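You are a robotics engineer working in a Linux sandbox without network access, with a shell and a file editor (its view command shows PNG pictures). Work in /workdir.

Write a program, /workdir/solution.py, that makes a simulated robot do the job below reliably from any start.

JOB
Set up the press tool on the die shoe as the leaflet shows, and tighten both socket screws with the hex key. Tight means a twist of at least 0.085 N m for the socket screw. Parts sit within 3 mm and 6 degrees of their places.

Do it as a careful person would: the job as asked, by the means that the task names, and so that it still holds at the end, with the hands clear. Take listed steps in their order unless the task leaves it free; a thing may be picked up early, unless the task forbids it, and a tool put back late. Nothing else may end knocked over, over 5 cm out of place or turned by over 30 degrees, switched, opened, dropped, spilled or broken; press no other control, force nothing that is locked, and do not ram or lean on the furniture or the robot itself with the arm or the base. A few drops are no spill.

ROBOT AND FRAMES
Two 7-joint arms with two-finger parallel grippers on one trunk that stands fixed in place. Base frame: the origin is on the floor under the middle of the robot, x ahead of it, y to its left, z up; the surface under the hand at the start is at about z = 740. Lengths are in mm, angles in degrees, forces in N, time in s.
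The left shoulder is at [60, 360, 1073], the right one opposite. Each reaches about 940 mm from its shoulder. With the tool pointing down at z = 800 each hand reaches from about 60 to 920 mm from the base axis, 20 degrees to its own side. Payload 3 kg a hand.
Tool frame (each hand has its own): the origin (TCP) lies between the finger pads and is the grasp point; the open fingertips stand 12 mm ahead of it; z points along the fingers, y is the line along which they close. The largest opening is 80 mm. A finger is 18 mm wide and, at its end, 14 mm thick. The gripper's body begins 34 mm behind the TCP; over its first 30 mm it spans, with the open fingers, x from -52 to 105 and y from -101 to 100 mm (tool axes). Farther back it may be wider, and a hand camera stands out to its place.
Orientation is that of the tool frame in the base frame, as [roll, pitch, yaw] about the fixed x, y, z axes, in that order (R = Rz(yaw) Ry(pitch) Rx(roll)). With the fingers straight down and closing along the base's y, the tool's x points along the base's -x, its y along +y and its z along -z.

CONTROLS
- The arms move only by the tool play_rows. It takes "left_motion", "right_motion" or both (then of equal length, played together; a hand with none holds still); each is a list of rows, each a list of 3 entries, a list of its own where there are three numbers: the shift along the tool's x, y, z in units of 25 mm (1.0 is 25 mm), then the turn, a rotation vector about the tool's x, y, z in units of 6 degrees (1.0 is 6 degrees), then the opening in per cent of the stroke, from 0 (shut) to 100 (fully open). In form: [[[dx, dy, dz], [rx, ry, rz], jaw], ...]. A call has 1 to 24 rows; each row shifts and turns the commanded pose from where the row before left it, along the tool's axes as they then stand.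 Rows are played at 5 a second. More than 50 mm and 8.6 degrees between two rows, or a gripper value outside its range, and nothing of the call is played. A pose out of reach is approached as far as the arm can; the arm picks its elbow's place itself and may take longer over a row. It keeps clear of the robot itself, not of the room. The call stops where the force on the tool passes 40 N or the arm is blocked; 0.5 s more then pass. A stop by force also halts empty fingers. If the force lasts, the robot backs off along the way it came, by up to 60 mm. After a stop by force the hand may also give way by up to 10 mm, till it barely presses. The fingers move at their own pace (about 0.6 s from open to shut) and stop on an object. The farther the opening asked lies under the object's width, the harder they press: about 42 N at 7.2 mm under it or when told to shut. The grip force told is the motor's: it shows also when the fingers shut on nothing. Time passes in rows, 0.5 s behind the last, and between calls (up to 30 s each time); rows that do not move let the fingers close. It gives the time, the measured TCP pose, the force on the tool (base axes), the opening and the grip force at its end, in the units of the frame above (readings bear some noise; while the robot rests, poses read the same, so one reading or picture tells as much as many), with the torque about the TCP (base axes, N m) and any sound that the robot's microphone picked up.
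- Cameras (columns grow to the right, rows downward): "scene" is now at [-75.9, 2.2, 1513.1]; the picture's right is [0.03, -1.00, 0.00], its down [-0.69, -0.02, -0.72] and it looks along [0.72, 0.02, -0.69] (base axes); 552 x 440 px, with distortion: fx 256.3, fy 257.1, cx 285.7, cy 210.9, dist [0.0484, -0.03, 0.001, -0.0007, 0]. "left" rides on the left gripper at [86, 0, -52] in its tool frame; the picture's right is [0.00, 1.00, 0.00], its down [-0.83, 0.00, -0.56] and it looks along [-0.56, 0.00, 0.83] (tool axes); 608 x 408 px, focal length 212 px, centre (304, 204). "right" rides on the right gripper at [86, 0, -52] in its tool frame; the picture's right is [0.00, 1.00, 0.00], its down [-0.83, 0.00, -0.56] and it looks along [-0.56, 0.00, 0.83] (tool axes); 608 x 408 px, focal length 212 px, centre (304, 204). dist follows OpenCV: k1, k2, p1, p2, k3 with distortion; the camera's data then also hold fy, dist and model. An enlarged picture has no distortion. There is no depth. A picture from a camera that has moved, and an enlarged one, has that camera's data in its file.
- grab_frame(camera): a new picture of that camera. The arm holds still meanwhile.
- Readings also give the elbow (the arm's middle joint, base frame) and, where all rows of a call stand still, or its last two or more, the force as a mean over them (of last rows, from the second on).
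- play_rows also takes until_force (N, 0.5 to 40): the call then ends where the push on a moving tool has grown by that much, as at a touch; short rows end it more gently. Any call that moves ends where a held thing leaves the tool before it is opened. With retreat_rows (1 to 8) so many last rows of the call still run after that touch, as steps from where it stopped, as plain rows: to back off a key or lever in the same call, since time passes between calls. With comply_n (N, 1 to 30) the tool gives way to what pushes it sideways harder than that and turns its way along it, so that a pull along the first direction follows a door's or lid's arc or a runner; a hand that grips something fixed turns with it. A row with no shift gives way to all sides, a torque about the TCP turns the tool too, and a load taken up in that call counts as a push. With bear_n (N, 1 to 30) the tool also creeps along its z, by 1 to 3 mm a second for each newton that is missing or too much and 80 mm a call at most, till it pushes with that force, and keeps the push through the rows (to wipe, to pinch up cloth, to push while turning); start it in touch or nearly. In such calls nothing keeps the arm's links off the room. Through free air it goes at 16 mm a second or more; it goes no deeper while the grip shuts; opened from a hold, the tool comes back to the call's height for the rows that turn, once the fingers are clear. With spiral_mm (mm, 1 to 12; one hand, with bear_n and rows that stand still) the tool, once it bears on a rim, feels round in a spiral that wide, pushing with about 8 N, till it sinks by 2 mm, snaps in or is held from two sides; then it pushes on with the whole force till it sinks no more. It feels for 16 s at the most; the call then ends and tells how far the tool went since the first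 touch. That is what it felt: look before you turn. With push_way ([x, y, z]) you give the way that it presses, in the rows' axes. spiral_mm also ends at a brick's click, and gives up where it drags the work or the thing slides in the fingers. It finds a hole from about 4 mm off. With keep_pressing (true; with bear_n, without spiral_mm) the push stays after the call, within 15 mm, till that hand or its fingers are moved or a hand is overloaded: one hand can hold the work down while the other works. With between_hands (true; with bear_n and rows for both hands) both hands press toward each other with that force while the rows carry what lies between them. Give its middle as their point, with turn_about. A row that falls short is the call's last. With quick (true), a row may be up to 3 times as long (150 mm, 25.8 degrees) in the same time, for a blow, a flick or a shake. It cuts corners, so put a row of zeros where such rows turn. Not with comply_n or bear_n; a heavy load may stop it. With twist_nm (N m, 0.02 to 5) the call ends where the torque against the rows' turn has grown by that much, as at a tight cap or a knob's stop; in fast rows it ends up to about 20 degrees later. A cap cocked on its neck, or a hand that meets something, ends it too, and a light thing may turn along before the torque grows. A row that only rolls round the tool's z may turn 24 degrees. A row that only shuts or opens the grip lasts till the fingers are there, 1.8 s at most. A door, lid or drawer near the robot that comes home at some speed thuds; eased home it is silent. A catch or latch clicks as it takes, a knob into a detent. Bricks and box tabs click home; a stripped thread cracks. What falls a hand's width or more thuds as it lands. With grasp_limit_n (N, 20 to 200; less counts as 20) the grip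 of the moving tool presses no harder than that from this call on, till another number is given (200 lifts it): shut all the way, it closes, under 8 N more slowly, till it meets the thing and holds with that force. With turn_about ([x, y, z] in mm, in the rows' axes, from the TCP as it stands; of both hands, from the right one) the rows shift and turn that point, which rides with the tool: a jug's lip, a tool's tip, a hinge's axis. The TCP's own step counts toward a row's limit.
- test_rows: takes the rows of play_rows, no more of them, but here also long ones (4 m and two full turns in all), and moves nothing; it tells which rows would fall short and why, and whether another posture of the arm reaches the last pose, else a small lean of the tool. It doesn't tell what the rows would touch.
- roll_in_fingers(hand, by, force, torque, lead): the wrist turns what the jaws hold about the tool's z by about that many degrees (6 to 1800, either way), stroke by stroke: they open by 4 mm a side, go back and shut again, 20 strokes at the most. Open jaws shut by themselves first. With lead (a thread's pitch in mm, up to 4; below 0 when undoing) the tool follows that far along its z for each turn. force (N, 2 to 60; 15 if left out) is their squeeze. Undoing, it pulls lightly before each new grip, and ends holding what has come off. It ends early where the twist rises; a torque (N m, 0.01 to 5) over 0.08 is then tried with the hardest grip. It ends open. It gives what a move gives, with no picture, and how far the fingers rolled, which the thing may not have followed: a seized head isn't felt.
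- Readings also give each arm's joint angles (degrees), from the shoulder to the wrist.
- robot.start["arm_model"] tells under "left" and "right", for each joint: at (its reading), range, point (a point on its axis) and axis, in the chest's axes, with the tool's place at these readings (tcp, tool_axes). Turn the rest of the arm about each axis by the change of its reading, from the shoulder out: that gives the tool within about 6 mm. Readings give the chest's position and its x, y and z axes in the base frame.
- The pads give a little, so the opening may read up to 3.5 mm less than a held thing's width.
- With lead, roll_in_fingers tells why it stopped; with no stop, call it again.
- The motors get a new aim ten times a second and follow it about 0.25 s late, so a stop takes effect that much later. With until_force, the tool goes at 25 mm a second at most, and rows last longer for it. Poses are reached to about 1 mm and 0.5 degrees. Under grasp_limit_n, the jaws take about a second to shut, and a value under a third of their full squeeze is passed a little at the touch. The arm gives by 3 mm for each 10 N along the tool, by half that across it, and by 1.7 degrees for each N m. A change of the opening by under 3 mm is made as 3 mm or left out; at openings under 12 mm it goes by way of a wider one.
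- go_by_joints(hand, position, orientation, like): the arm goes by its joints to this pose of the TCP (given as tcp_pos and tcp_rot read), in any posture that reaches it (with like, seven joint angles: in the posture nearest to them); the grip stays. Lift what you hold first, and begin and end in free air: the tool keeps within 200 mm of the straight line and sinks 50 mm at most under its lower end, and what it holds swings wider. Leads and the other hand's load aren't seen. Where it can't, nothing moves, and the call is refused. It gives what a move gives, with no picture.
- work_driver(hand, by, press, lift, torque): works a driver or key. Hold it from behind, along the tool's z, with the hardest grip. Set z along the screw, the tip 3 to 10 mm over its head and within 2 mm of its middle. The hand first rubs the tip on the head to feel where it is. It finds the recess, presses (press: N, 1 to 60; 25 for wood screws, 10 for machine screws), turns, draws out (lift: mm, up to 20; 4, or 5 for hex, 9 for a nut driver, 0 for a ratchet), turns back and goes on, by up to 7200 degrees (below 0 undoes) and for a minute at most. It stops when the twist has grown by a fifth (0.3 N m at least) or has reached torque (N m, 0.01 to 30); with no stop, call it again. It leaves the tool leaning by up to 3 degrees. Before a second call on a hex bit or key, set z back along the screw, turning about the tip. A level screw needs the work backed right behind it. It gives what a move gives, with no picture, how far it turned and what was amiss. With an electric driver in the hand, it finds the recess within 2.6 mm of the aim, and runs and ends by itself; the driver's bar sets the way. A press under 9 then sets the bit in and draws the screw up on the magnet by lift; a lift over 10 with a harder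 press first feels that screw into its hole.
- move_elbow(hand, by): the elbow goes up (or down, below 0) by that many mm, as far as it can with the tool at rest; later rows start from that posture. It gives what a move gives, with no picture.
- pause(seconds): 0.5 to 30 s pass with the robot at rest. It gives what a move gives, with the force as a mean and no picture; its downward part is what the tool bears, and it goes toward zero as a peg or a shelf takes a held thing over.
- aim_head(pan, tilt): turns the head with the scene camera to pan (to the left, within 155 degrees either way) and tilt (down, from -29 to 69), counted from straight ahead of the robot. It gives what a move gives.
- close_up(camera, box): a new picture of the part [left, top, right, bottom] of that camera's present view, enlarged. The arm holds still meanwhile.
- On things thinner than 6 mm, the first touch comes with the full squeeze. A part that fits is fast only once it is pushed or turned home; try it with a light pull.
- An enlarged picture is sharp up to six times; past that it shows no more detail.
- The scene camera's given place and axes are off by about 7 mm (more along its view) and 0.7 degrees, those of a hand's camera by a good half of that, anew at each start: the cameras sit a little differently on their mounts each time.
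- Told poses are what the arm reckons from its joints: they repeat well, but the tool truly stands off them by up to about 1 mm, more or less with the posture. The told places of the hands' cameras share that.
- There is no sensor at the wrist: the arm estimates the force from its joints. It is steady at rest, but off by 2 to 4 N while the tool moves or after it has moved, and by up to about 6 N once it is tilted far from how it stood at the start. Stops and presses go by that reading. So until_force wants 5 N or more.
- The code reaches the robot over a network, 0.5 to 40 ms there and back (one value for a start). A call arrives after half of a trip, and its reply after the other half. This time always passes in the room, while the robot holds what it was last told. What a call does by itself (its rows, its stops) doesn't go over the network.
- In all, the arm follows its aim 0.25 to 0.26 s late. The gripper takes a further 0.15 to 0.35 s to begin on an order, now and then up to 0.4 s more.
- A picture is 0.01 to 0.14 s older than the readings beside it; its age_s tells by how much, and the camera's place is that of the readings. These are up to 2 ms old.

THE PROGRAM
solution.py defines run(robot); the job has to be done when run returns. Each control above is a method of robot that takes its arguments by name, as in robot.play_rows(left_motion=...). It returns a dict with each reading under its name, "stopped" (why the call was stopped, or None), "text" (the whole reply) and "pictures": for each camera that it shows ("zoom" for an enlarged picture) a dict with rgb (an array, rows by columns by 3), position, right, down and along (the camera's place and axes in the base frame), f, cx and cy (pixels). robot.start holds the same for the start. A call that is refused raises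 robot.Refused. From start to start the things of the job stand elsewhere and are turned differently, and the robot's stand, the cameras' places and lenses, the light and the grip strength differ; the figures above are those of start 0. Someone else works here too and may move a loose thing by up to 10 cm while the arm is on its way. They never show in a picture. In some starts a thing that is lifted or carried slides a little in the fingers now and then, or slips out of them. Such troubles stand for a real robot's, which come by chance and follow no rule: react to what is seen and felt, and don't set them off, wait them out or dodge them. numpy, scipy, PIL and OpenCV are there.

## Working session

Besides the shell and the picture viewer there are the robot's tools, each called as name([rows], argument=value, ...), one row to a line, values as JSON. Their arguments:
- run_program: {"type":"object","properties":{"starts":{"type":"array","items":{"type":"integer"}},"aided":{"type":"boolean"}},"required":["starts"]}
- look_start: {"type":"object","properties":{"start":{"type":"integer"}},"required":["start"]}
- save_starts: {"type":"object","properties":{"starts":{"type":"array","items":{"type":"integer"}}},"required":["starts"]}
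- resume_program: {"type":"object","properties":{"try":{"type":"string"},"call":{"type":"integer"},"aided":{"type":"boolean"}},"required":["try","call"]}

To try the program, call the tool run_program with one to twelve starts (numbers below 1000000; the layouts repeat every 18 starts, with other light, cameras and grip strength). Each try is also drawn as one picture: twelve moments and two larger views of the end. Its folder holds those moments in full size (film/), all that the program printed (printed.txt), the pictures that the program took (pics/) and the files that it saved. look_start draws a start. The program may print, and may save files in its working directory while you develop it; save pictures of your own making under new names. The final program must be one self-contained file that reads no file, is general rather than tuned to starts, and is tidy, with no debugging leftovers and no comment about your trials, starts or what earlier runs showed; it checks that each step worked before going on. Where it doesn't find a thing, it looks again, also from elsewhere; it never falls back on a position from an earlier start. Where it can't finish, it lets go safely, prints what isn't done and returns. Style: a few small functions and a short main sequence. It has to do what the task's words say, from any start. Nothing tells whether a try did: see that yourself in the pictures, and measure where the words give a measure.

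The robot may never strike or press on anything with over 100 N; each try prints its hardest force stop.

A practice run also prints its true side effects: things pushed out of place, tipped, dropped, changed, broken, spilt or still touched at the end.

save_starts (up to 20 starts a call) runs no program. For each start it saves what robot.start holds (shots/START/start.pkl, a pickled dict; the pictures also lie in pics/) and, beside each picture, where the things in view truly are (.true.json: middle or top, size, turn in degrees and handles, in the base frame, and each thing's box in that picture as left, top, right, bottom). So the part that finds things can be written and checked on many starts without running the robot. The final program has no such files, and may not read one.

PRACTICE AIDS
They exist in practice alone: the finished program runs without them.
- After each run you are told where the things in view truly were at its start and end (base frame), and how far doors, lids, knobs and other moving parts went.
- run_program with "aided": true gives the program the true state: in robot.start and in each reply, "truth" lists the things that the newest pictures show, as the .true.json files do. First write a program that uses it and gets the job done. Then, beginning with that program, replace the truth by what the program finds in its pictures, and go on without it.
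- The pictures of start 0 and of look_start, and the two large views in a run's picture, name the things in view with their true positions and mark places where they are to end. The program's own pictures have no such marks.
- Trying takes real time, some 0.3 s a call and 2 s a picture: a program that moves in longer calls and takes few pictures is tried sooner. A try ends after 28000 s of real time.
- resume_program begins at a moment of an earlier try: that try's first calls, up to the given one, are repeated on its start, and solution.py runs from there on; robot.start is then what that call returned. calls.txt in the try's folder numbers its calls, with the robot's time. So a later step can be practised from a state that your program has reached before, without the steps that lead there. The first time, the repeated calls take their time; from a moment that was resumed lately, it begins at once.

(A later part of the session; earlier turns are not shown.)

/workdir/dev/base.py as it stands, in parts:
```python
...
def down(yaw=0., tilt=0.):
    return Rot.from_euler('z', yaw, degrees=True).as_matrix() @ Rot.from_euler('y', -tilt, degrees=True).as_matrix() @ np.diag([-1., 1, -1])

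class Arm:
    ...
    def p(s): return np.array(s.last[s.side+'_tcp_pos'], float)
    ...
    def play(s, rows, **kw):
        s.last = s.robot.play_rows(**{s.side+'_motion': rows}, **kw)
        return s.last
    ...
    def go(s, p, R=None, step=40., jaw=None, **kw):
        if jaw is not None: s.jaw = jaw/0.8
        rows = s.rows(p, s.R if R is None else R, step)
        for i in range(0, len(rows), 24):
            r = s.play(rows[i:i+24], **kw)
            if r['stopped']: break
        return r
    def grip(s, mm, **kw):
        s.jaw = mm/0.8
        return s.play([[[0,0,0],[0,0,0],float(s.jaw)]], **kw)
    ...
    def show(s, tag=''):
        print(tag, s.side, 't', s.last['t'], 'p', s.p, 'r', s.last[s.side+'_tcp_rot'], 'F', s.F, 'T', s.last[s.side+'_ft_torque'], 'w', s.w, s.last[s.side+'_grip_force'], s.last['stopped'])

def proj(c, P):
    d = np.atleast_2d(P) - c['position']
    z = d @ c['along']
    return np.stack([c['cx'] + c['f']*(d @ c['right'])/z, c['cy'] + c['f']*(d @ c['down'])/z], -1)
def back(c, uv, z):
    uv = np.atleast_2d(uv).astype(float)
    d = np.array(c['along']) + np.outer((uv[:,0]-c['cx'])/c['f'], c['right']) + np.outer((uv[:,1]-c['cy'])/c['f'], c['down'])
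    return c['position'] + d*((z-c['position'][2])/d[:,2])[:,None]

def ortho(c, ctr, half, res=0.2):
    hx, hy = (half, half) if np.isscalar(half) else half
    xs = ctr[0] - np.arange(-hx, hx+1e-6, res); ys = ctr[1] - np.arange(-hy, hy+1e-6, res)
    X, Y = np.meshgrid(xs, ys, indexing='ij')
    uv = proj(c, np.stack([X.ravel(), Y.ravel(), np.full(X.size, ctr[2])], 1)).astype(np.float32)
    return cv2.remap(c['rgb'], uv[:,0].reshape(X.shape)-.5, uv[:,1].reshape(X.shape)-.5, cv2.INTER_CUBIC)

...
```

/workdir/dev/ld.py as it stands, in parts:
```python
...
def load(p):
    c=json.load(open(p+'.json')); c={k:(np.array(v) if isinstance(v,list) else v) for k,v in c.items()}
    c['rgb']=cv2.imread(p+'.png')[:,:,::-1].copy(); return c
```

View /workdir/pics/m.png

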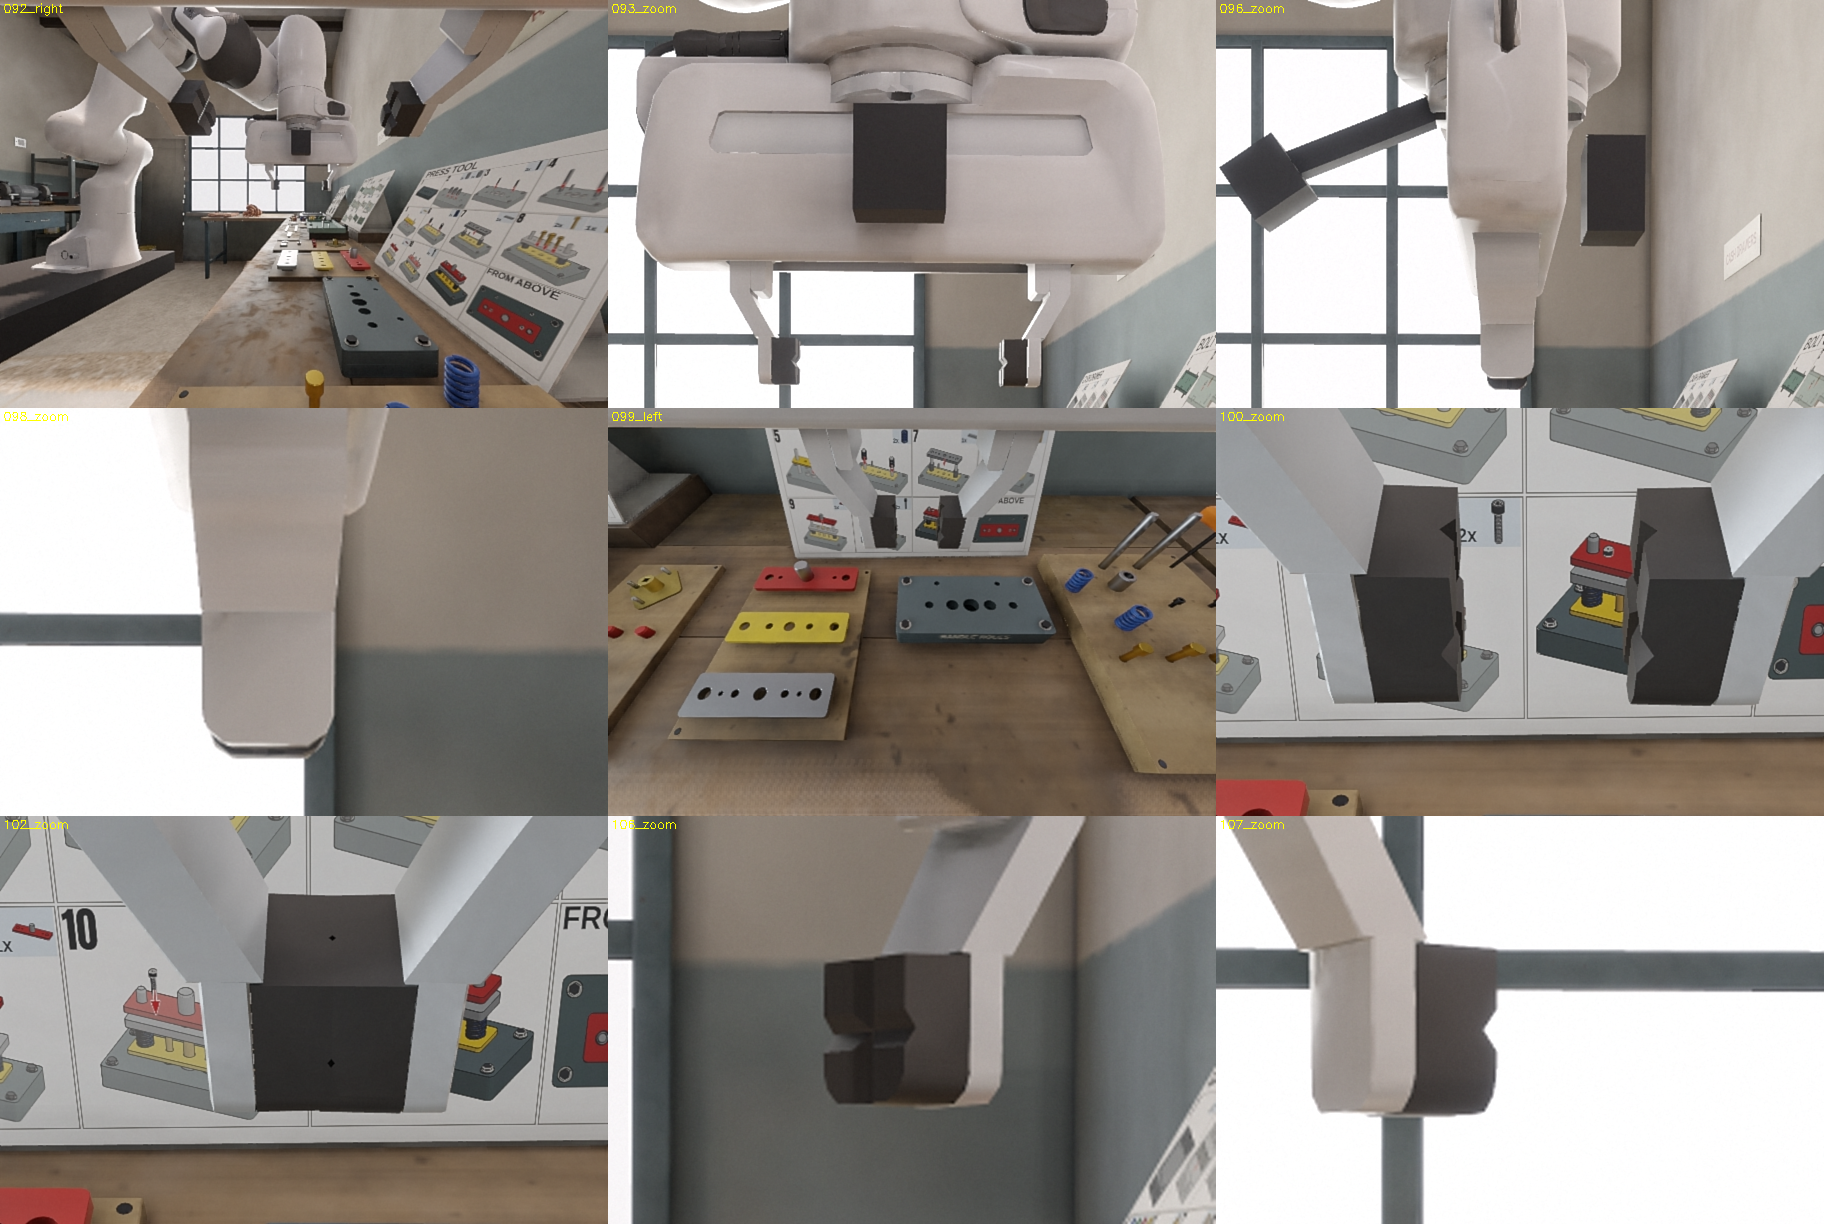

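```bash
cd /workdir/dev; cat > vis.py <<'E'
from base import *
from scipy.optimize import least_squares
from scipy import ndimage as ndi
def sample(c, P):
    uv = proj(c, P.reshape(-1,3)).astype(np.float32) - .5
    return cv2.remap(c['rgb'].astype(np.float32), uv[:,0].reshape(P.shape[:2]), uv[:,1].reshape(P.shape[:2]), cv2.INTER_LINEAR)
def rim(c, ctr, r, span=1.5, sign=1, it=3):
    ctr=np.array(ctr,float)
    a=np.linspace(0,2*np.pi,90,endpoint=False); U=np.stack([np.cos(a),np.sin(a),0*a],1)
    for k in range(it):
        rs=r+np.arange(-span,span,.04)
        g=sample(c, ctr+U[:,None]*rs[None,:,None]).mean(2)
        d=sign*ndi.gaussian_filter1d(g,4,axis=1,order=1)
        j=d.argmax(1); e=rs[j]
        f=least_squares(lambda x: e-(x[0]*U[:,0]+x[1]*U[:,1]+x[2]), [0,0,r], loss='cauchy', f_scale=.1)
        ctr[:2]+=f.x[:2]; r=f.x[2]; span=max(.7,span*.6)
    return ctr, r, np.median(abs(f.fun))
def hough(c, ctr, pts, search=8, res=.25):
    half=max(np.abs(p[:2]).max()+p[2] for p in np.array(pts))+search+2
    g=cv2.GaussianBlur(ortho(c,ctr,half,res).mean(2).astype(np.float32),(0,0),1)
    n=int((half-search)/res); T=np.zeros((2*n+1,2*n+1),np.float32)
    X,Y=np.meshgrid(-np.arange(-n,n+1)*res,-np.arange(-n,n+1)*res,indexing='ij')
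    for x,y,r in pts:
        d=np.hypot(X-x,Y-y)-r; T+=d*np.exp(-d*d/(2*.5**2))
    m=cv2.matchTemplate(g,T,cv2.TM_CCORR); i,j=np.unravel_index(m.argmax(),m.shape)
    return np.array([ctr[0]+half-(i+n)*res, ctr[1]+half-(j+n)*res, ctr[2]])
E
python3 - <<'E'
from vis import *
np.set_printoptions(precision=2,suppress=True,linewidth=200)
D=pickle.load(open('../runs/004_start0/cal.pkl','rb'))
H=np.array([[0,55,6.3],[0,25,8.7],[0,0,11.2],[0,-25,8.7],[0,-55,6.3],[38,42,4.3],[38,-42,4.3]])
obs=[]
for side,c in D:
    s=hough(c,[685,72,776],H)
    o=[rim(c,s+[h[0],h[1],0],h[2],2) for h in H]
    obs.append(proj(c,[x[0] for x in o]))
    print(side,s,np.array([x[1] for x in o]),np.array([x[2] for x in o]).max().round(2), c['tR'].T@(c['position']-c['tp']), c['tR'].T@c['along']*1000, c['age_s'])
pickle.dump(obs,open('obs.pkl','wb'))
for side in ('right','left'):
    idx=[i for i,d in enumerate(D) if d[0]==side]
    def res(x):
        out=[]
        P=np.c_[x[7:].reshape(7,2),np.full(7,x[6])]
        for i in idx:
            c=D[i][1]; A=np.stack([c['right'],c['down'],c['along']],1)
            A2=A@Rot.from_rotvec(x[3:6]/57.3).as_matrix()
            c2=dict(c,position=c['position']+c['tR']@x[:3],right=A2[:,0],down=A2[:,1],along=A2[:,2])
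            out.append((back(c2,obs[i],x[6])-P)[:,:2])
        return np.array(out)
    x0=np.r_[np.zeros(6),776,(H[:,:2]+[685,72]).ravel()]
    f=least_squares(lambda x: np.r_[res(x).ravel(),x[2]*.05],x0)
    print(side,f.x[:7]); print(f.x[7:].reshape(7,2).T); r=res(f.x); print(r.mean(1).T); print(r.std(1).T)
E
```

```text
right [684.3   73.55 776.  ] [ 5.91  8.32 10.71  8.29  5.84  4.02  4.  ] 0.04 [ 86.8   -0.45 -51.7 ] [-562.7     2.88  826.7 ] 0.025
right [682.8   70.05 776.  ] [ 5.88  8.31 10.71  8.3   5.84  3.99  3.97] 0.04 [ 86.75  -0.1  -52.05] [-562.65    1.16  826.78] 0.018
right [684.8  66.3 776. ] [ 5.85  8.29 10.72  8.31  5.88  3.97  3.99] 0.04 [ 86.79   0.33 -51.95] [-563.14   -0.2   826.32] 0.035
right [686.8   65.05 776.  ] [ 5.82  8.26 10.68  8.29  5.87  3.96  4.  ] 0.05 [ 86.23   0.69 -51.8 ] [-563.15    0.22  826.37] 0.02
right [684.05  73.55 776.  ] [ 5.9   8.34 10.71  8.3   5.85  4.03  4.  ] 0.04 [ 87.2   -0.15 -51.8 ] [-562.8     1.02  826.5 ] 0.044
right [687.55  75.3  776.  ] [ 5.89  8.31 10.69  8.27  5.82  4.02  3.97] 0.04 [ 86.46  -0.54 -51.55] [-562.21    1.64  827.08] 0.028
right [691.05  74.3  776.  ] [ 5.89  8.32 10.7   8.27  5.87  4.03  3.99] 0.04 [ 86.33  -0.6  -51.95] [-560.48    0.93  828.15] 0.028
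right [682.8   73.05 776.  ] [ 5.81  8.17 10.5   8.13  5.71  3.95  3.91] 0.04 [ 86.62  -0.57 -51.7 ] [-562.81    1.3   826.58] 0.043
right [686.05  73.05 776.  ] [ 5.86  8.27 10.61  8.22  5.79  3.98  3.95] 0.04 [ 86.68  -0.56 -51.6 ] [-561.99    1.13  827.15] 0.031
right [686.05  73.05 776.  ] [ 5.87  8.29 10.64  8.25  5.81  4.    3.97] 0.04 [ 86.97  -0.45 -51.79] [-562.55    1.24  826.84] 0.016
right [682.3  75.8 776. ] [ 5.87  8.28 10.64  8.25  5.83  4.01  3.98] 0.04 [ 86.61  -0.11 -51.65] [-561.77    1.29  827.29] 0.046
right [685.3   74.55 776.  ] [ 5.98  8.46 10.87  8.43  5.94  4.09  4.06] 0.04 [ 86.71  -0.17 -51.85] [-562.47    1.4   826.89] 0.047
left [682.05  68.8  776.  ] [ 5.77  8.15 10.48  8.12  5.73  3.92  3.89] 0.04 [ 87.11  -0.3  -52.05] [-561.86    0.63  827.18] 0.028
left [682.55  73.05 776.  ] [ 5.78  8.14 10.47  8.09  5.69  3.93  3.86] 0.04 [ 86.61  -0.42 -52.31] [-560.91    0.71  827.94] 0.022
left [685.3  75.8 776. ] [ 5.78  8.16 10.47  8.1   5.7   3.94  3.89] 0.04 [ 86.01  -0.87 -52.2 ] [-560.95    0.22  827.81] 0.029
left [688.3   75.55 776.  ] [ 5.75  8.13 10.44  8.09  5.7   3.93  3.9 ] 0.04 [ 85.77  -0.33 -52.  ] [-561.22   -0.55  827.71] 0.046
left [682.3   69.05 776.  ] [ 5.77  8.16 10.48  8.11  5.73  3.91  3.9 ] 0.04 [ 87.02  -0.19 -52.1 ] [-562.02    1.17  827.17] 0.027
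left [684.55  65.55 776.  ] [ 5.71  8.1  10.46  8.12  5.72  3.86  3.9 ] 0.04 [ 87.03   0.2  -51.95] [-563.25    1.51  826.29] 0.044
left [689.05  65.55 776.  ] [ 5.7   8.1  10.48  8.16  5.78  3.87  3.92] 0.05 [ 86.59   0.59 -52.25] [-563.34    1.46  826.22] 0.028
left [679.8   68.05 776.  ] [ 5.61  7.93 10.17  7.89  6.98  3.82  5.16] 0.25 [ 86.99  -0.46 -52.15] [-562.75    1.78  826.62] 0.043
left [684.8   69.05 776.  ] [ 5.73  8.08 10.39  8.05  5.67  3.88  3.86] 0.04 [ 86.92  -0.17 -52.2 ] [-562.6     1.08  826.68] 0.038
left [686.8   69.05 776.  ] [ 5.86  8.29 10.66  8.27  5.83  3.98  3.96] 0.04 [ 86.84  -0.36 -52.19] [-561.55    1.68  827.51] 0.032
left [679.3   72.05 776.  ] [ 5.73  8.11 10.43  8.08  5.7   3.9   3.88] 0.04 [ 87.28  -0.37 -52.2 ] [-562.2     1.74  827.05] 0.034
left [683.8   69.55 776.  ] [ 5.89  8.33 10.73  8.31  5.86  4.01  3.99] 0.04 [ 86.91  -0.24 -52.05] [-562.76    2.36  826.58] 0.051
right [ -0.19  -1.32   1.    -0.1   -0.65  -0.12 768.48]
[[688.4  688.32 688.25 688.19 688.11 728.35 728.13]
 [128.14  96.17  70.19  44.19  12.2  115.05  25.08]]
[[ 0.18  0.14  0.19 -0.34 -0.03 -0.01 -0.16  0.14  0.02 -0.1  -0.12  0.09]
 [ 0.09  0.01 -0.05 -0.22  0.06 -0.03  0.23 -0.03 -0.03 -0.06  0.03 -0.  ]]
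[[0.01 0.05 0.05 0.02 0.01 0.05 0.04 0.03 0.01 0.01 0.02 0.01]
 [0.03 0.04 0.1  0.11 0.02 0.05 0.11 0.04 0.01 0.02 0.02 0.01]]
left [  0.99   3.04  -0.95  -0.44  -0.32  -0.39 768.15]
[[687.75 687.88 687.98 688.08 688.18 727.72 728.16]
 [128.49  96.56  70.63  44.67  12.59 115.65  25.72]]
[[-0.16  0.11 -0.12  0.1  -0.03 -0.01 -0.06  0.03  0.04  0.   -0.02  0.11]
 [ 0.06 -0.07  0.2  -0.11  0.14 -0.06  0.11 -0.46  0.16 -0.13  0.15 -0.  ]]
[[0.05 0.06 0.07 0.06 0.03 0.03 0.05 0.38 0.04 0.04 0.03 0.03]
 [0.07 0.06 0.14 0.16 0.04 0.06 0.06 0.63 0.03 0.04 0.03 0.03]]
```

```bash
cd /workdir/dev; python3 - <<'E'
from vis import *; from ld import *
np.set_printoptions(precision=1,suppress=True,linewidth=200)
def onplane(c,uv,axis,val):
    uv=np.array(uv,float); uv=np.c_[608-uv[:,0],408-uv[:,1]]
    d=c['along']+np.outer((uv[:,0]-c['cx'])/c['f'],c['right'])+np.outer((uv[:,1]-c['cy'])/c['f'],c['down'])
    return c['position']+d*((val-c['position'][axis])/d[:,axis])[:,None]-[600,150,950]
c=load('../runs/004_start0/pics/096_zoom'); print(c['position'])
o=1216
print('cam cube',onplane(c,[[1221-o,168],[1271-o,134],[1304-o,183],[1256-o,218],[1270-o,231],[1318-o,199]],1,150-12))
print('bracket',onplane(c,[[1303-o,178],[1438-o,120],[1290-o,152],[1426-o,95]],1,150-6))
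print('box',onplane(c,[[1588-o,135],[1645-o,135],[1645-o,232],[1588-o,232]],1,150-16))
print('box far',onplane(c,[[1582-o,246],[1636-o,245]],1,150+16))
print('body near end',onplane(c,[[1450-o,100],[1566-o,100],[1452-o,195],[1564-o,195],[1475-o,233],[1540-o,233]],1,150-95))
print('wrist',onplane(c,[[1396-o,50],[1620-o,50],[1430-o,110],[1585-o,110]],1,150))
print('finger',onplane(c,[[1481-o,372],[1533-o,372],[1507-o,378]],1,150-54))
c=load('../runs/004_start0/pics/093_zoom'); o=608
print('body',onplane(c,[[636-o,200],[1165-o,200],[660-o,258],[1140-o,258],[900-o,262],[680-o,58]],1,150-20))
print('cube',onplane(c,[[853-o,104],[947-o,104],[853-o,210],[947-o,210],[856-o,223]],1,150-100))
print('fing',onplane(c,[[730-o,265],[730-o,290],[757-o,340],[759-o,383],[772-o,340],[799-o,340],[799-o,383],[1000-o,341],[1027-o,385],[1040-o,385],[1072-o,290]],1,150-9))
E
cd ..; cat dev/base.py > solution.py; cat >> solution.py <<'E'

def run(robot):
    L, R = Arm(robot,'left'), Arm(robot,'right')
    L.go([560, 420, 1050], down())
    R.go([688,70,830], down(90)); R.show('arrive')
    for i in range(3):
        R.last = robot.pause(seconds=0.5); R.show('pause')
    Z=[[0,0,0],[0,0,0],100]
    for i in range(2):
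        R.play([Z]); R.show('zero')
    for d in ([.2,0,0],)*5+([-.2,0,0],)*5+([0,.3,0],)*4+([0,-.3,0],)*4+([0,0,5],)*3+([0,0,-5],)*3:
        R.play([[(np.array(d)/25).tolist(),[0,0,0],100],Z]); R.show(str(d))
    for i in range(6):
        R.go([688,70,800], down(90)); R.show('go')
    r=robot.grab_frame(camera='right'); print(r['text']); 
    r=robot.close_up(camera='right',box=[250,200,350,300]); print(r['text'][-400:], list(r))
    R.grip(0); R.show()
    R.go([668,70,760],down(90),until_force=6); R.show('touch'); print(R.last['text'][-300:])
    R.last = robot.pause(seconds=0.5); R.show('pause')
    R.play([[[0,0,0],[0,0,0],0]]*5, bear_n=10); R.show('bear10'); print(R.last['text'][-300:])
    R.play([[[0,0,0],[0,0,0],0]]*5, bear_n=20); R.show('bear20')
    R.last = robot.pause(seconds=0.5); R.show('pause')
    R.play([[[0,0,-.4],[0,0,0],0]]); R.show('up10')
E
```

```text
[ 599.4 -243.   919. ]
cam cube [[-113.9  -12.    70.4]
 [ -94.8  -12.    83.4]
 [ -82.3  -12.    64.8]
 [-100.6  -12.    51.5]
 [ -95.3  -12.    46.6]
 [ -77.   -12.    58.8]]
bracket [[-84.   -6.   68.3]
 [-31.8  -6.   90.8]
 [-89.   -6.   78.3]
 [-36.4  -6.  100.4]]
box [[ 25.6 -16.   82.3]
 [ 47.1 -16.   82.4]
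 [ 47.3 -16.   45.9]
 [ 25.7 -16.   45.8]]
box far [[25.5 16.  46.6]
 [47.7 16.  47.1]]
body near end [[-21.  -95.   68.8]
 [ 13.5 -95.   68.9]
 [-20.4 -95.   40.6]
 [ 13.  -95.   40.7]
 [-13.5 -95.   29.3]
 [  5.9 -95.   29.4]]
wrist [[-48.8   0.  120. ]
 [ 39.2   0.  120.4]
 [-35.4   0.   96.6]
 [ 25.5   0.   96.9]]
finger [[-13.2 -54.   -9.6]
 [  4.5 -54.   -9.5]
 [ -4.3 -54.  -11.6]]
body [[-103.3  -20.    56.6]
 [  94.3  -20.    57.4]
 [ -94.3  -20.    35. ]
 [  85.1  -20.    35.7]
 [  -4.7  -20.    33.9]
 [ -86.9  -20.   109.4]]
cube [[ -17.7 -100.    66.1]
 [   9.8 -100.    66.2]
 [ -17.6 -100.    35.1]
 [  10.  -100.    35.3]
 [ -16.7 -100.    31.3]]
fing [[-70.2  -9.   34.4]
 [-70.2  -9.   24.8]
 [-59.8  -9.    5.6]
 [-59.   -9.  -10.9]
 [-54.   -9.    5.7]
 [-43.6  -9.    5.7]
 [-43.6  -9.  -10.8]
 [ 33.8  -9.    5.6]
 [ 44.3  -9.  -11.3]
 [ 49.3  -9.  -11.3]
 [ 61.5  -9.   25.3]]
```

run_program(starts=[0])

```text
start 0: the program ran to its end; ended at 46 s after 46 calls; force stops 0; side effects: none; picture: runs/005_start0/film.png
truly, at the start (base frame, mm): large die button middle [724.0, -150.0, 778.0], turned 85.0 degrees; large punch middle [611.0, -208.0, 771.0], turned -90.0 degrees; small die button middle [526.0, -164.0, 778.0], turned -114.0 degrees; small punch middle [611.0, -98.0, 771.0], turned -90.0 degrees; small die button middle [565.0, -189.0, 778.0], turned -142.0 degrees; small punch middle [611.0, -153.0, 771.0], turned -90.0 degrees; guide pillar middle [767.0, -153.0, 800.0], turned -90.0 degrees; gauge pin middle [533.0, -263.0, 764.0], turned -90.0 degrees; die spring middle [722.0, -85.0, 781.0], turned -91.0 degrees; guide pillar middle [767.0, -208.0, 800.0], turned -90.0 degrees; gauge pin middle [611.0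, -263.0, 764.0], turned -90.0 degrees; die spring middle [659.0, -125.0, 781.0], turned -60.0 degrees; stripper plate middle [653.0, 310.0, 764.0], turned -90.0 degrees; punch plate middle [568.0, 310.0, 767.0], turned -90.0 degrees; shank plate middle [738.0, 310.0, 778.0], turned -90.0 degrees; socket screw middle [689.0, -208.0, 766.0], turned -90.0 degrees
truly, at the end (base frame, mm): large die button middle [724.0, -150.0, 778.0], turned 85.0 degrees; large punch middle [611.0, -208.0, 771.0], turned -90.0 degrees; small die button middle [526.0, -164.0, 778.0], turned -114.0 degrees; small punch middle [611.0, -98.0, 771.0], turned -90.0 degrees; small die button middle [565.0, -189.0, 778.0], turned -142.0 degrees; small punch middle [611.0, -153.0, 771.0], turned -90.0 degrees; guide pillar middle [767.0, -153.0, 800.0], turned -90.0 degrees; die spring middle [722.0, -85.0, 781.0], turned -91.0 degrees; guide pillar middle [767.0, -208.0, 800.0], turned -90.0 degrees; die spring middle [659.0, -125.0, 781.0], turned -60.0 degrees; stripper plate middle [653.0, 310.0, 764.0], turned -90.0 degrees; punch plate middle [568.0, 310.0, 767.0], turned -90.0 degrees; shank plate middle [738.0, 310.0, 778.0], turned -90.0 degrees; socket screw middle [689.0, -208.0, 766.0], turned -90.0 degrees; socket screw middle [689.0, -263.0, 766.0], turned -90.0 degrees; press tool leaflet middle [911.0, 154.0, 873.0], turned -89.0 degrees
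, 0.0, -90.2] F [-2.   1.  -0.2] T [-0.1, -0.16, -0.04] w 80.1 0.1 None
go right t 32.9 p [688.   70.4 800.8] r [-179.9, 0.0, -90.2] F [-0.9 -0.5  0.6] T [0.11, -0.02, 0.19] w 80.1 0.1 None
go right t 33.6 p [688.   70.  799.5] r [180.0, 0.0, -89.7] F [-1.3 -0.3  1.1] T [0.05, -0.06, 0.16] w 80.1 0.1 None
go right t 34.3 p [688.   70.  799.8] r [-179.9, 0.0, -89.7] F [-1.2 -0.4  1. ] T [0.05, -0.06, 0.17] w 80.1 0.1 None
go right t 35.1 p [687.9  70.5 800.8] r [-179.9, 0.0, -90.2] F [-1.2 -0.2  1.2] T [0.05, -0.04, 0.13] w 80.1 0.2 None
go right t 36.0 p [687.8  69.4 799.7] r [179.7, 0.0, -90.2] F [-1.1  0.1  1.9] T [0.0, 0.04, 0.19] w 80.1 0.1 None
go right t 36.8 p [688.7  70.  800. ] r [180.0, 0.0, -90.2] F [-0.9 -0.2  1.5] T [-0.01, 0.02, 0.15] w 80.1 0.1 None
taken
4.08 times; it has an f, cx and cy of its own ['stopped', 'text', '4.08 times; it has an f, cx and cy of its own', 'pictures']
 right t 38.2 p [688.7  70.  800. ] r [180.0, 0.0, -89.7] F [-0.7  0.1  1.5] T [-0.06, 0.05, 0.15] w 0.0 32.3 None
touch right t 40.0 p [678.9  69.5 780.7] r [180.0, 0.0, -89.7] F [-0.3 -0.6  1.9] T [0.18, 0.06, 0.17] w 0.0 32.8 stopped in row 2 (right hand): the force on the tool changed by as much as was asked; the commanded pose now lies on the row's line, as far along as the tool got
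.0, -170.0]
chest position: [0.1, 0.1, 1073.0]
chest axes: [[1.0, 0.0, 0.0], [0.0, 1.0, 0.0], [0.0, 0.0, 1.0]]
head pan, tilt: [1.5, 43.8]
stopped in row 2 (right hand): the force on the tool changed by as much as was asked; the commanded pose now lies on the row's line, as far along as the tool got
pause right t 41.1 p [679.   69.6 780.7] r [180.0, 0.0, -89.7] F [-0.8 -0.6  1.7] T [0.17, 0.06, 0.17] w 0.0 32.6 None
bear10 right t 42.6 p [679.1  69.5 780.7] r [-180.0, 0.0, -90.2] F [-4.5 -3.7 10.5] T [0.14, 0.13, 0.21] w 0.0 32.4 None
nt angles: [22.9, 61.1, 17.5, 68.7, -19.3, 52.9, -46.3]
right_elbow: [339.9, -214.1, 1156.9]
right joints allow a turn about the tool's z of: [180.0, -170.0]
chest position: [-0.2, -0.0, 1073.0]
chest axes: [[1.0, 0.0, 0.0003], [0.0, 1.0, 0.0001], [-0.0003, -0.0001, 1.0]]
head pan, tilt: [1.5, 43.8]
bear20 right t 44.2 p [679.1  69.5 780.7] r [-179.9, 0.0, -90.2] F [-9.1 -6.8 19.4] T [0.08, 0.18, 0.19] w 0.0 32.9 None
pause right t 45.2 p [679.1  69.5 780.7] r [-179.9, 0.0, -90.2] F [-9.1 -6.9 19.4] T [0.09, 0.19, 0.22] w 0.0 32.6 None
up10 right t 45.9 p [678.9  69.5 780.7] r [-180.0, 0.0, -90.2] F [-1.3 -1.2  1.6] T [0.2, 0.03, 0.22] w 0.0 32.4 None
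```

```bash
cd /workdir; cat $(ls -d runs/* | tail -1)/printed.txt | grep -v -e elbow -e chest -e '^left_' -e 'joint ang' | cut -c1-260 | sed 's/ right t / /; s/ T \[.*\] w / w /'
```

```text
arrive 4.9 p [688.7  69.4 830.8] r [-179.9, -0.1, -90.2] F [-1.  -0.5  0.7] w 80.1 0.0 None
pause 5.9 p [688.5  69.8 829.9] r [-179.9, 0.0, -90.2] F [-1.2  0.4  0.2] w 80.1 0.1 None
pause 7.0 p [688.6  69.8 830. ] r [-179.9, 0.0, -90.2] F [-1.2  0.4  0. ] w 80.1 0.0 None
pause 8.0 p [688.6  69.8 830. ] r [-179.9, 0.0, -90.2] F [-1.2  0.5  0.1] w 80.1 0.0 None
zero 8.7 p [688.6  69.8 830. ] r [-179.9, 0.0, -90.2] F [-1.3  0.4  0.1] w 80.1 0.2 None
zero 9.5 p [688.6  69.8 830. ] r [-179.9, 0.0, -90.2] F [-1.1  0.4  0.1] w 80.1 0.0 None
[0.2, 0, 0] 10.4 p [688.6  69.8 830. ] r [-179.9, 0.0, -90.2] F [-1.2  0.3  0.1] w 80.1 0.0 None
[0.2, 0, 0] 11.3 p [688.6  69.8 830. ] r [-179.9, 0.0, -90.2] F [-1.2  0.3  0.2] w 80.1 0.0 None
[0.2, 0, 0] 12.3 p [688.6  69.8 830. ] r [-179.9, 0.0, -90.2] F [-1.2  0.3  0.1] w 80.1 0.1 None
[0.2, 0, 0] 13.2 p [688.6  68.5 829.8] r [-179.9, 0.0, -90.2] F [-1.3  0.6  0.5] w 80.1 0.1 None
[0.2, 0, 0] 14.2 p [688.6  68.5 829.9] r [-179.9, 0.0, -90.2] F [-1.3  0.7  0.6] w 80.1 0.1 None
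[-0.2, 0, 0] 15.1 p [688.6  68.5 829.8] r [-180.0, 0.0, -90.2] F [-1.4  0.7  0.5] w 80.1 0.0 None
[-0.2, 0, 0] 16.0 p [688.6  68.5 829.8] r [-179.9, 0.0, -90.2] F [-1.3  0.7  0.6] w 80.1 0.0 None
[-0.2, 0, 0] 17.0 p [688.5  69.7 829.9] r [-179.9, 0.0, -90.2] F [-1.3  0.6  0.3] w 80.1 0.1 None
[-0.2, 0, 0] 17.9 p [688.6  69.7 829.9] r [-179.9, 0.0, -90.2] F [-1.3  0.5  0.2] w 80.1 0.0 None
[-0.2, 0, 0] 18.9 p [688.5  69.7 829.9] r [-179.9, 0.0, -90.2] F [-1.3  0.5  0.3] w 80.1 0.1 None
[0, 0.3, 0] 19.8 p [688.6  69.7 829.9] r [-179.9, 0.0, -90.2] F [-1.4  0.6  0.3] w 80.1 0.1 None
[0, 0.3, 0] 20.7 p [688.5  69.7 829.9] r [-179.9, 0.0, -90.2] F [-1.3  0.5  0.4] w 80.1 0.0 None
[0, 0.3, 0] 21.7 p [687.6  69.5 830.1] r [-179.9, 0.0, -90.2] F [-1.1  0.8  0.5] w 80.1 0.1 None
[0, 0.3, 0] 22.6 p [687.6  69.5 830. ] r [-180.0, 0.0, -90.2] F [-1.2  0.8  0.5] w 80.1 0.0 None
[0, -0.3, 0] 23.5 p [687.6  69.5 830. ] r [-179.9, 0.0, -90.2] F [-1.3  0.8  0.5] w 80.1 0.1 None
[0, -0.3, 0] 24.5 p [687.6  69.5 830. ] r [-179.9, 0.0, -90.2] F [-1.2  0.9  0.6] w 80.1 0.2 None
[0, -0.3, 0] 25.4 p [688.1  69.5 830.5] r [-180.0, 0.0, -90.2] F [-1.   0.8  0.5] w 80.1 0.1 None
[0, -0.3, 0] 26.4 p [688.2  69.6 830.7] r [-179.9, 0.0, -90.2] F [-1.1  0.7  0.6] w 80.1 0.0 None
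[0, 0, 5] 27.3 p [688.3  69.5 825.7] r [-179.9, 0.0, -90.2] F [-1.5  0.3  0.9] w 80.1 0.0 None
[0, 0, 5] 28.2 p [688.4  69.5 820.6] r [-179.9, 0.0, -90.2] F [-1.3  0.9  0.5] w 80.1 0.0 None
[0, 0, 5] 29.2 p [688.4  69.5 815.5] r [-179.9, 0.0, -90.2] F [-0.7  0.2  0.3] w 80.1 0.1 None
[0, 0, -5] 30.1 p [688.5  69.6 820.7] r [-179.9, 0.0, -90.2] F [-1.  -0.1 -0.9] w 80.1 0.0 None
[0, 0, -5] 31.1 p [688.5  69.5 825.6] r [-179.9, 0.0, -90.2] F [-1.8  0.6 -0.6] w 80.1 0.1 None
[0, 0, -5] 32.0 p [688.3  69.5 830.2] r [-180.0, 0.0, -90.2] F [-2.   1.  -0.2] w 80.1 0.1 None
go 32.9 p [688.   70.4 800.8] r [-179.9, 0.0, -90.2] F [-0.9 -0.5  0.6] w 80.1 0.1 None
go 33.6 p [688.   70.  799.5] r [180.0, 0.0, -89.7] F [-1.3 -0.3  1.1] w 80.1 0.1 None
go 34.3 p [688.   70.  799.8] r [-179.9, 0.0, -89.7] F [-1.2 -0.4  1. ] w 80.1 0.1 None
go 35.1 p [687.9  70.5 800.8] r [-179.9, 0.0, -90.2] F [-1.2 -0.2  1.2] w 80.1 0.2 None
go 36.0 p [687.8  69.4 799.7] r [179.7, 0.0, -90.2] F [-1.1  0.1  1.9] w 80.1 0.1 None
go 36.8 p [688.7  70.  800. ] r [180.0, 0.0, -90.2] F [-0.9 -0.2  1.5] w 80.1 0.1 None
taken
4.08 times; it has an f, cx and cy of its own ['stopped', 'text', '4.08 times; it has an f, cx and cy of its own', 'pictures']
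 38.2 p [688.7  70.  800. ] r [180.0, 0.0, -89.7] F [-0.7  0.1  1.5] w 0.0 32.3 None
touch 40.0 p [678.9  69.5 780.7] r [180.0, 0.0, -89.7] F [-0.3 -0.6  1.9] w 0.0 32.8 stopped in row 2 (right hand): the force on the tool changed by as much as was asked; the commanded pose now lies on the row's line, as far along 
.0, -170.0]
head pan, tilt: [1.5, 43.8]
stopped in row 2 (right hand): the force on the tool changed by as much as was asked; the commanded pose now lies on the row's line, as far along as the tool got
pause 41.1 p [679.   69.6 780.7] r [180.0, 0.0, -89.7] F [-0.8 -0.6  1.7] w 0.0 32.6 None
bear10 42.6 p [679.1  69.5 780.7] r [-180.0, 0.0, -90.2] F [-4.5 -3.7 10.5] w 0.0 32.4 None
nt angles: [22.9, 61.1, 17.5, 68.7, -19.3, 52.9, -46.3]
right joints allow a turn about the tool's z of: [180.0, -170.0]
head pan, tilt: [1.5, 43.8]
bear20 44.2 p [679.1  69.5 780.7] r [-179.9, 0.0, -90.2] F [-9.1 -6.8 19.4] w 0.0 32.9 None
pause 45.2 p [679.1  69.5 780.7] r [-179.9, 0.0, -90.2] F [-9.1 -6.9 19.4] w 0.0 32.6 None
up10 45.9 p [678.9  69.5 780.7] r [-180.0, 0.0, -90.2] F [-1.3 -1.2  1.6] w 0.0 32.4 None
```

```bash
cd /workdir; cat dev/base.py > solution.py; cat >> solution.py <<'E'

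def run(robot):
    L, R = Arm(robot,'left'), Arm(robot,'right')
    L.go([560, 420, 1050], down())
    R.go([688,70,830], down(90)); R.last = robot.pause(seconds=0.5)
    Z=[[0,0,0],[0,0,0],100]
    log=[]
    for d,r,n in (([.25,0,0],0,24),([-.25,0,0],0,24),([0,.25,0],0,24),([0,-.25,0],0,24),([0,0,.25],0,24),([0,0,-.25],0,24),([0,0,0],.1,20),([0,0,0],-.1,20),([0,0,2],0,15),([0,0,-2],0,15)):
        for i in range(n):
            R.play([[(np.array(d)/25).tolist(),[0,0,r/6],100],Z,Z])
            log.append(list(d)+[r]+list(R.p)+R.last['right_tcp_rot']+R.last['right_joint angles']+list(R.F))
    np.save('log.npy',np.array(log))
E
cat > dev/plot.py <<'E'
import numpy as np, cv2
def plot(series, path, w=1200, h=130):
    M=np.full((h*len(series),w,3),255,np.uint8)
    for k,(name,ys) in enumerate(series):
        ys=[np.array(y,float) for y in ys]; lo=min(y.min() for y in ys); hi=max(y.max() for y in ys)+1e-9
        for y,col in zip(ys,[(200,0,0),(0,0,220),(0,150,0),(0,0,0)]):
            pts=np.c_[np.linspace(5,w-5,len(y)),k*h+h-6-(y-lo)/(hi-lo)*(h-22)].astype(np.int32)
            cv2.polylines(M,[pts],False,col,1,cv2.LINE_AA)
        cv2.putText(M,f'{name} [{lo:.2f},{hi:.2f}]',(5,k*h+12),0,.45,(0,0,0),1); cv2.line(M,(0,k*h),(w,k*h),(180,180,180))
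    cv2.imwrite(path,M)
E
```

```text
(no output)
```

run_program(starts=[0])

```text
start 0: the program ran to its end; ended at 249 s after 217 calls; force stops 0; side effects: none; picture: runs/006_start0/film.png
truly, at the start (base frame, mm): large die button middle [724.0, -150.0, 778.0], turned 85.0 degrees; large punch middle [611.0, -208.0, 771.0], turned -90.0 degrees; small die button middle [526.0, -164.0, 778.0], turned -114.0 degrees; small punch middle [611.0, -98.0, 771.0], turned -90.0 degrees; small die button middle [565.0, -189.0, 778.0], turned -142.0 degrees; small punch middle [611.0, -153.0, 771.0], turned -90.0 degrees; guide pillar middle [767.0, -153.0, 800.0], turned -90.0 degrees; gauge pin middle [533.0, -263.0, 764.0], turned -90.0 degrees; die spring middle [722.0, -85.0, 781.0], turned -91.0 degrees; guide pillar middle [767.0, -208.0, 800.0], turned -90.0 degrees; gauge pin middle [611.0, -263.0, 764.0], turned -90.0 degrees; die spring middle [659.0, -125.0, 781.0], turned -60.0 degrees; stripper plate middle [653.0, 310.0, 764.0], turned -90.0 degrees; punch plate middle [568.0, 310.0, 767.0], turned -90.0 degrees; shank plate middle [738.0, 310.0, 778.0], turned -90.0 degrees; socket screw middle [689.0, -208.0, 766.0], turned -90.0 degrees
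truly, at the end (base frame, mm): large die button middle [724.0, -150.0, 778.0], turned 85.0 degrees; large punch middle [611.0, -208.0, 771.0], turned -90.0 degrees; small die button middle [526.0, -164.0, 778.0], turned -114.0 degrees; small punch middle [611.0, -98.0, 771.0], turned -90.0 degrees; small die button middle [565.0, -189.0, 778.0], turned -142.0 degrees; small punch middle [611.0, -153.0, 771.0], turned -90.0 degrees; guide pillar middle [767.0, -153.0, 800.0], turned -90.0 degrees; die spring middle [722.0, -85.0, 781.0], turned -91.0 degrees; guide pillar middle [767.0, -208.0, 800.0], turned -90.0 degrees; die spring middle [659.0, -125.0, 781.0], turned -60.0 degrees; stripper plate middle [653.0, 310.0, 764.0], turned -90.0 degrees; punch plate middle [568.0, 310.0, 767.0], turned -90.0 degrees; shank plate middle [738.0, 310.0, 778.0], turned -90.0 degrees; socket screw middle [689.0, -208.0, 766.0], turned -90.0 degrees; socket screw middle [689.0, -263.0, 766.0], turned -90.0 degrees; press tool leaflet middle [911.0, 154.0, 873.0], turned -89.0 degrees
```

```bash
cd /workdir/dev; python3 - <<'E'
import numpy as np, glob
from plot import plot
l=np.load(sorted(glob.glob('../runs/*'))[-1]+'/log.npy')
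c=np.cumsum(l[:,:4],0)
cmd=np.c_[688-c[:,1],70-c[:,0],830-c[:,2]]
e=l[:,4:7]-cmd
n=184
plot([('x',[l[:,4],cmd[:,0]]),('y',[l[:,5],cmd[:,1]]),('z',[l[:n,6].tolist()+[830]*30,cmd[:n,2].tolist()+[830]*30]),('err xyz',e.T),('yaw',[l[:,9],-90-c[:,3]]),('roll pitch',[l[:,7]%360-180,l[:,8]])],'../pics/m.png')
np.set_printoptions(precision=2,suppress=True,linewidth=200)
print(np.c_[cmd[:24,1],l[:24,4:7],l[:24,10:17]])
E
```

```text
[[ 69.75 688.1   69.7  830.1   22.4   57.6   18.4   67.5  -18.6   57.7  -47.1 ]
 [ 69.5  688.1   69.7  830.1   22.4   57.6   18.4   67.5  -18.6   57.7  -47.1 ]
 [ 69.25 688.1   69.7  830.1   22.4   57.6   18.4   67.5  -18.6   57.7  -47.1 ]
 [ 69.   688.1   69.7  830.1   22.4   57.6   18.4   67.5  -18.6   57.7  -47.1 ]
 [ 68.75 688.2   68.6  830.2   22.3   57.5   18.4   67.7  -18.6   57.6  -47.1 ]
 [ 68.5  688.1   68.7  830.1   22.3   57.5   18.4   67.7  -18.6   57.6  -47.1 ]
 [ 68.25 688.1   68.7  830.2   22.3   57.5   18.4   67.7  -18.6   57.6  -47.1 ]
 [ 68.   688.1   68.7  830.2   22.3   57.5   18.4   67.7  -18.6   57.6  -47.1 ]
 [ 67.75 688.1   68.7  830.2   22.3   57.5   18.4   67.7  -18.6   57.6  -47.1 ]
 [ 67.5  688.2   67.6  830.3   22.2   57.3   18.4   68.   -18.6   57.5  -47.2 ]
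 [ 67.25 688.2   67.5  830.2   22.2   57.3   18.4   68.   -18.6   57.5  -47.2 ]
 [ 67.   688.2   67.6  830.3   22.2   57.3   18.4   68.   -18.6   57.5  -47.2 ]
 [ 66.75 688.2   67.6  830.3   22.2   57.3   18.4   68.   -18.6   57.5  -47.2 ]
 [ 66.5  688.2   67.6  830.3   22.2   57.3   18.4   68.   -18.6   57.5  -47.2 ]
 [ 66.25 688.4   66.4  830.3   22.1   57.2   18.4   68.2  -18.6   57.3  -47.2 ]
 [ 66.   688.3   66.4  830.1   22.1   57.2   18.4   68.2  -18.6   57.4  -47.2 ]
 [ 65.75 688.3   66.4  830.2   22.1   57.2   18.4   68.2  -18.6   57.4  -47.2 ]
 [ 65.5  688.3   66.4  830.2   22.1   57.2   18.4   68.2  -18.6   57.4  -47.2 ]
 [ 65.25 688.3   66.4  830.2   22.1   57.2   18.4   68.2  -18.6   57.4  -47.2 ]
 [ 65.   688.2   65.6  830.3   22.    57.1   18.4   68.4  -18.6   57.3  -47.3 ]
 [ 64.75 688.1   65.6  830.2   22.    57.1   18.4   68.4  -18.6   57.3  -47.3 ]
 [ 64.5  688.1   65.6  830.2   22.    57.1   18.4   68.4  -18.6   57.3  -47.3 ]
 [ 64.25 688.1   65.6  830.2   22.    57.1   18.4   68.4  -18.6   57.3  -47.3 ]
 [ 64.   688.1   65.6  830.2   22.    57.1   18.4   68.4  -18.6   57.3  -47.3 ]]
```

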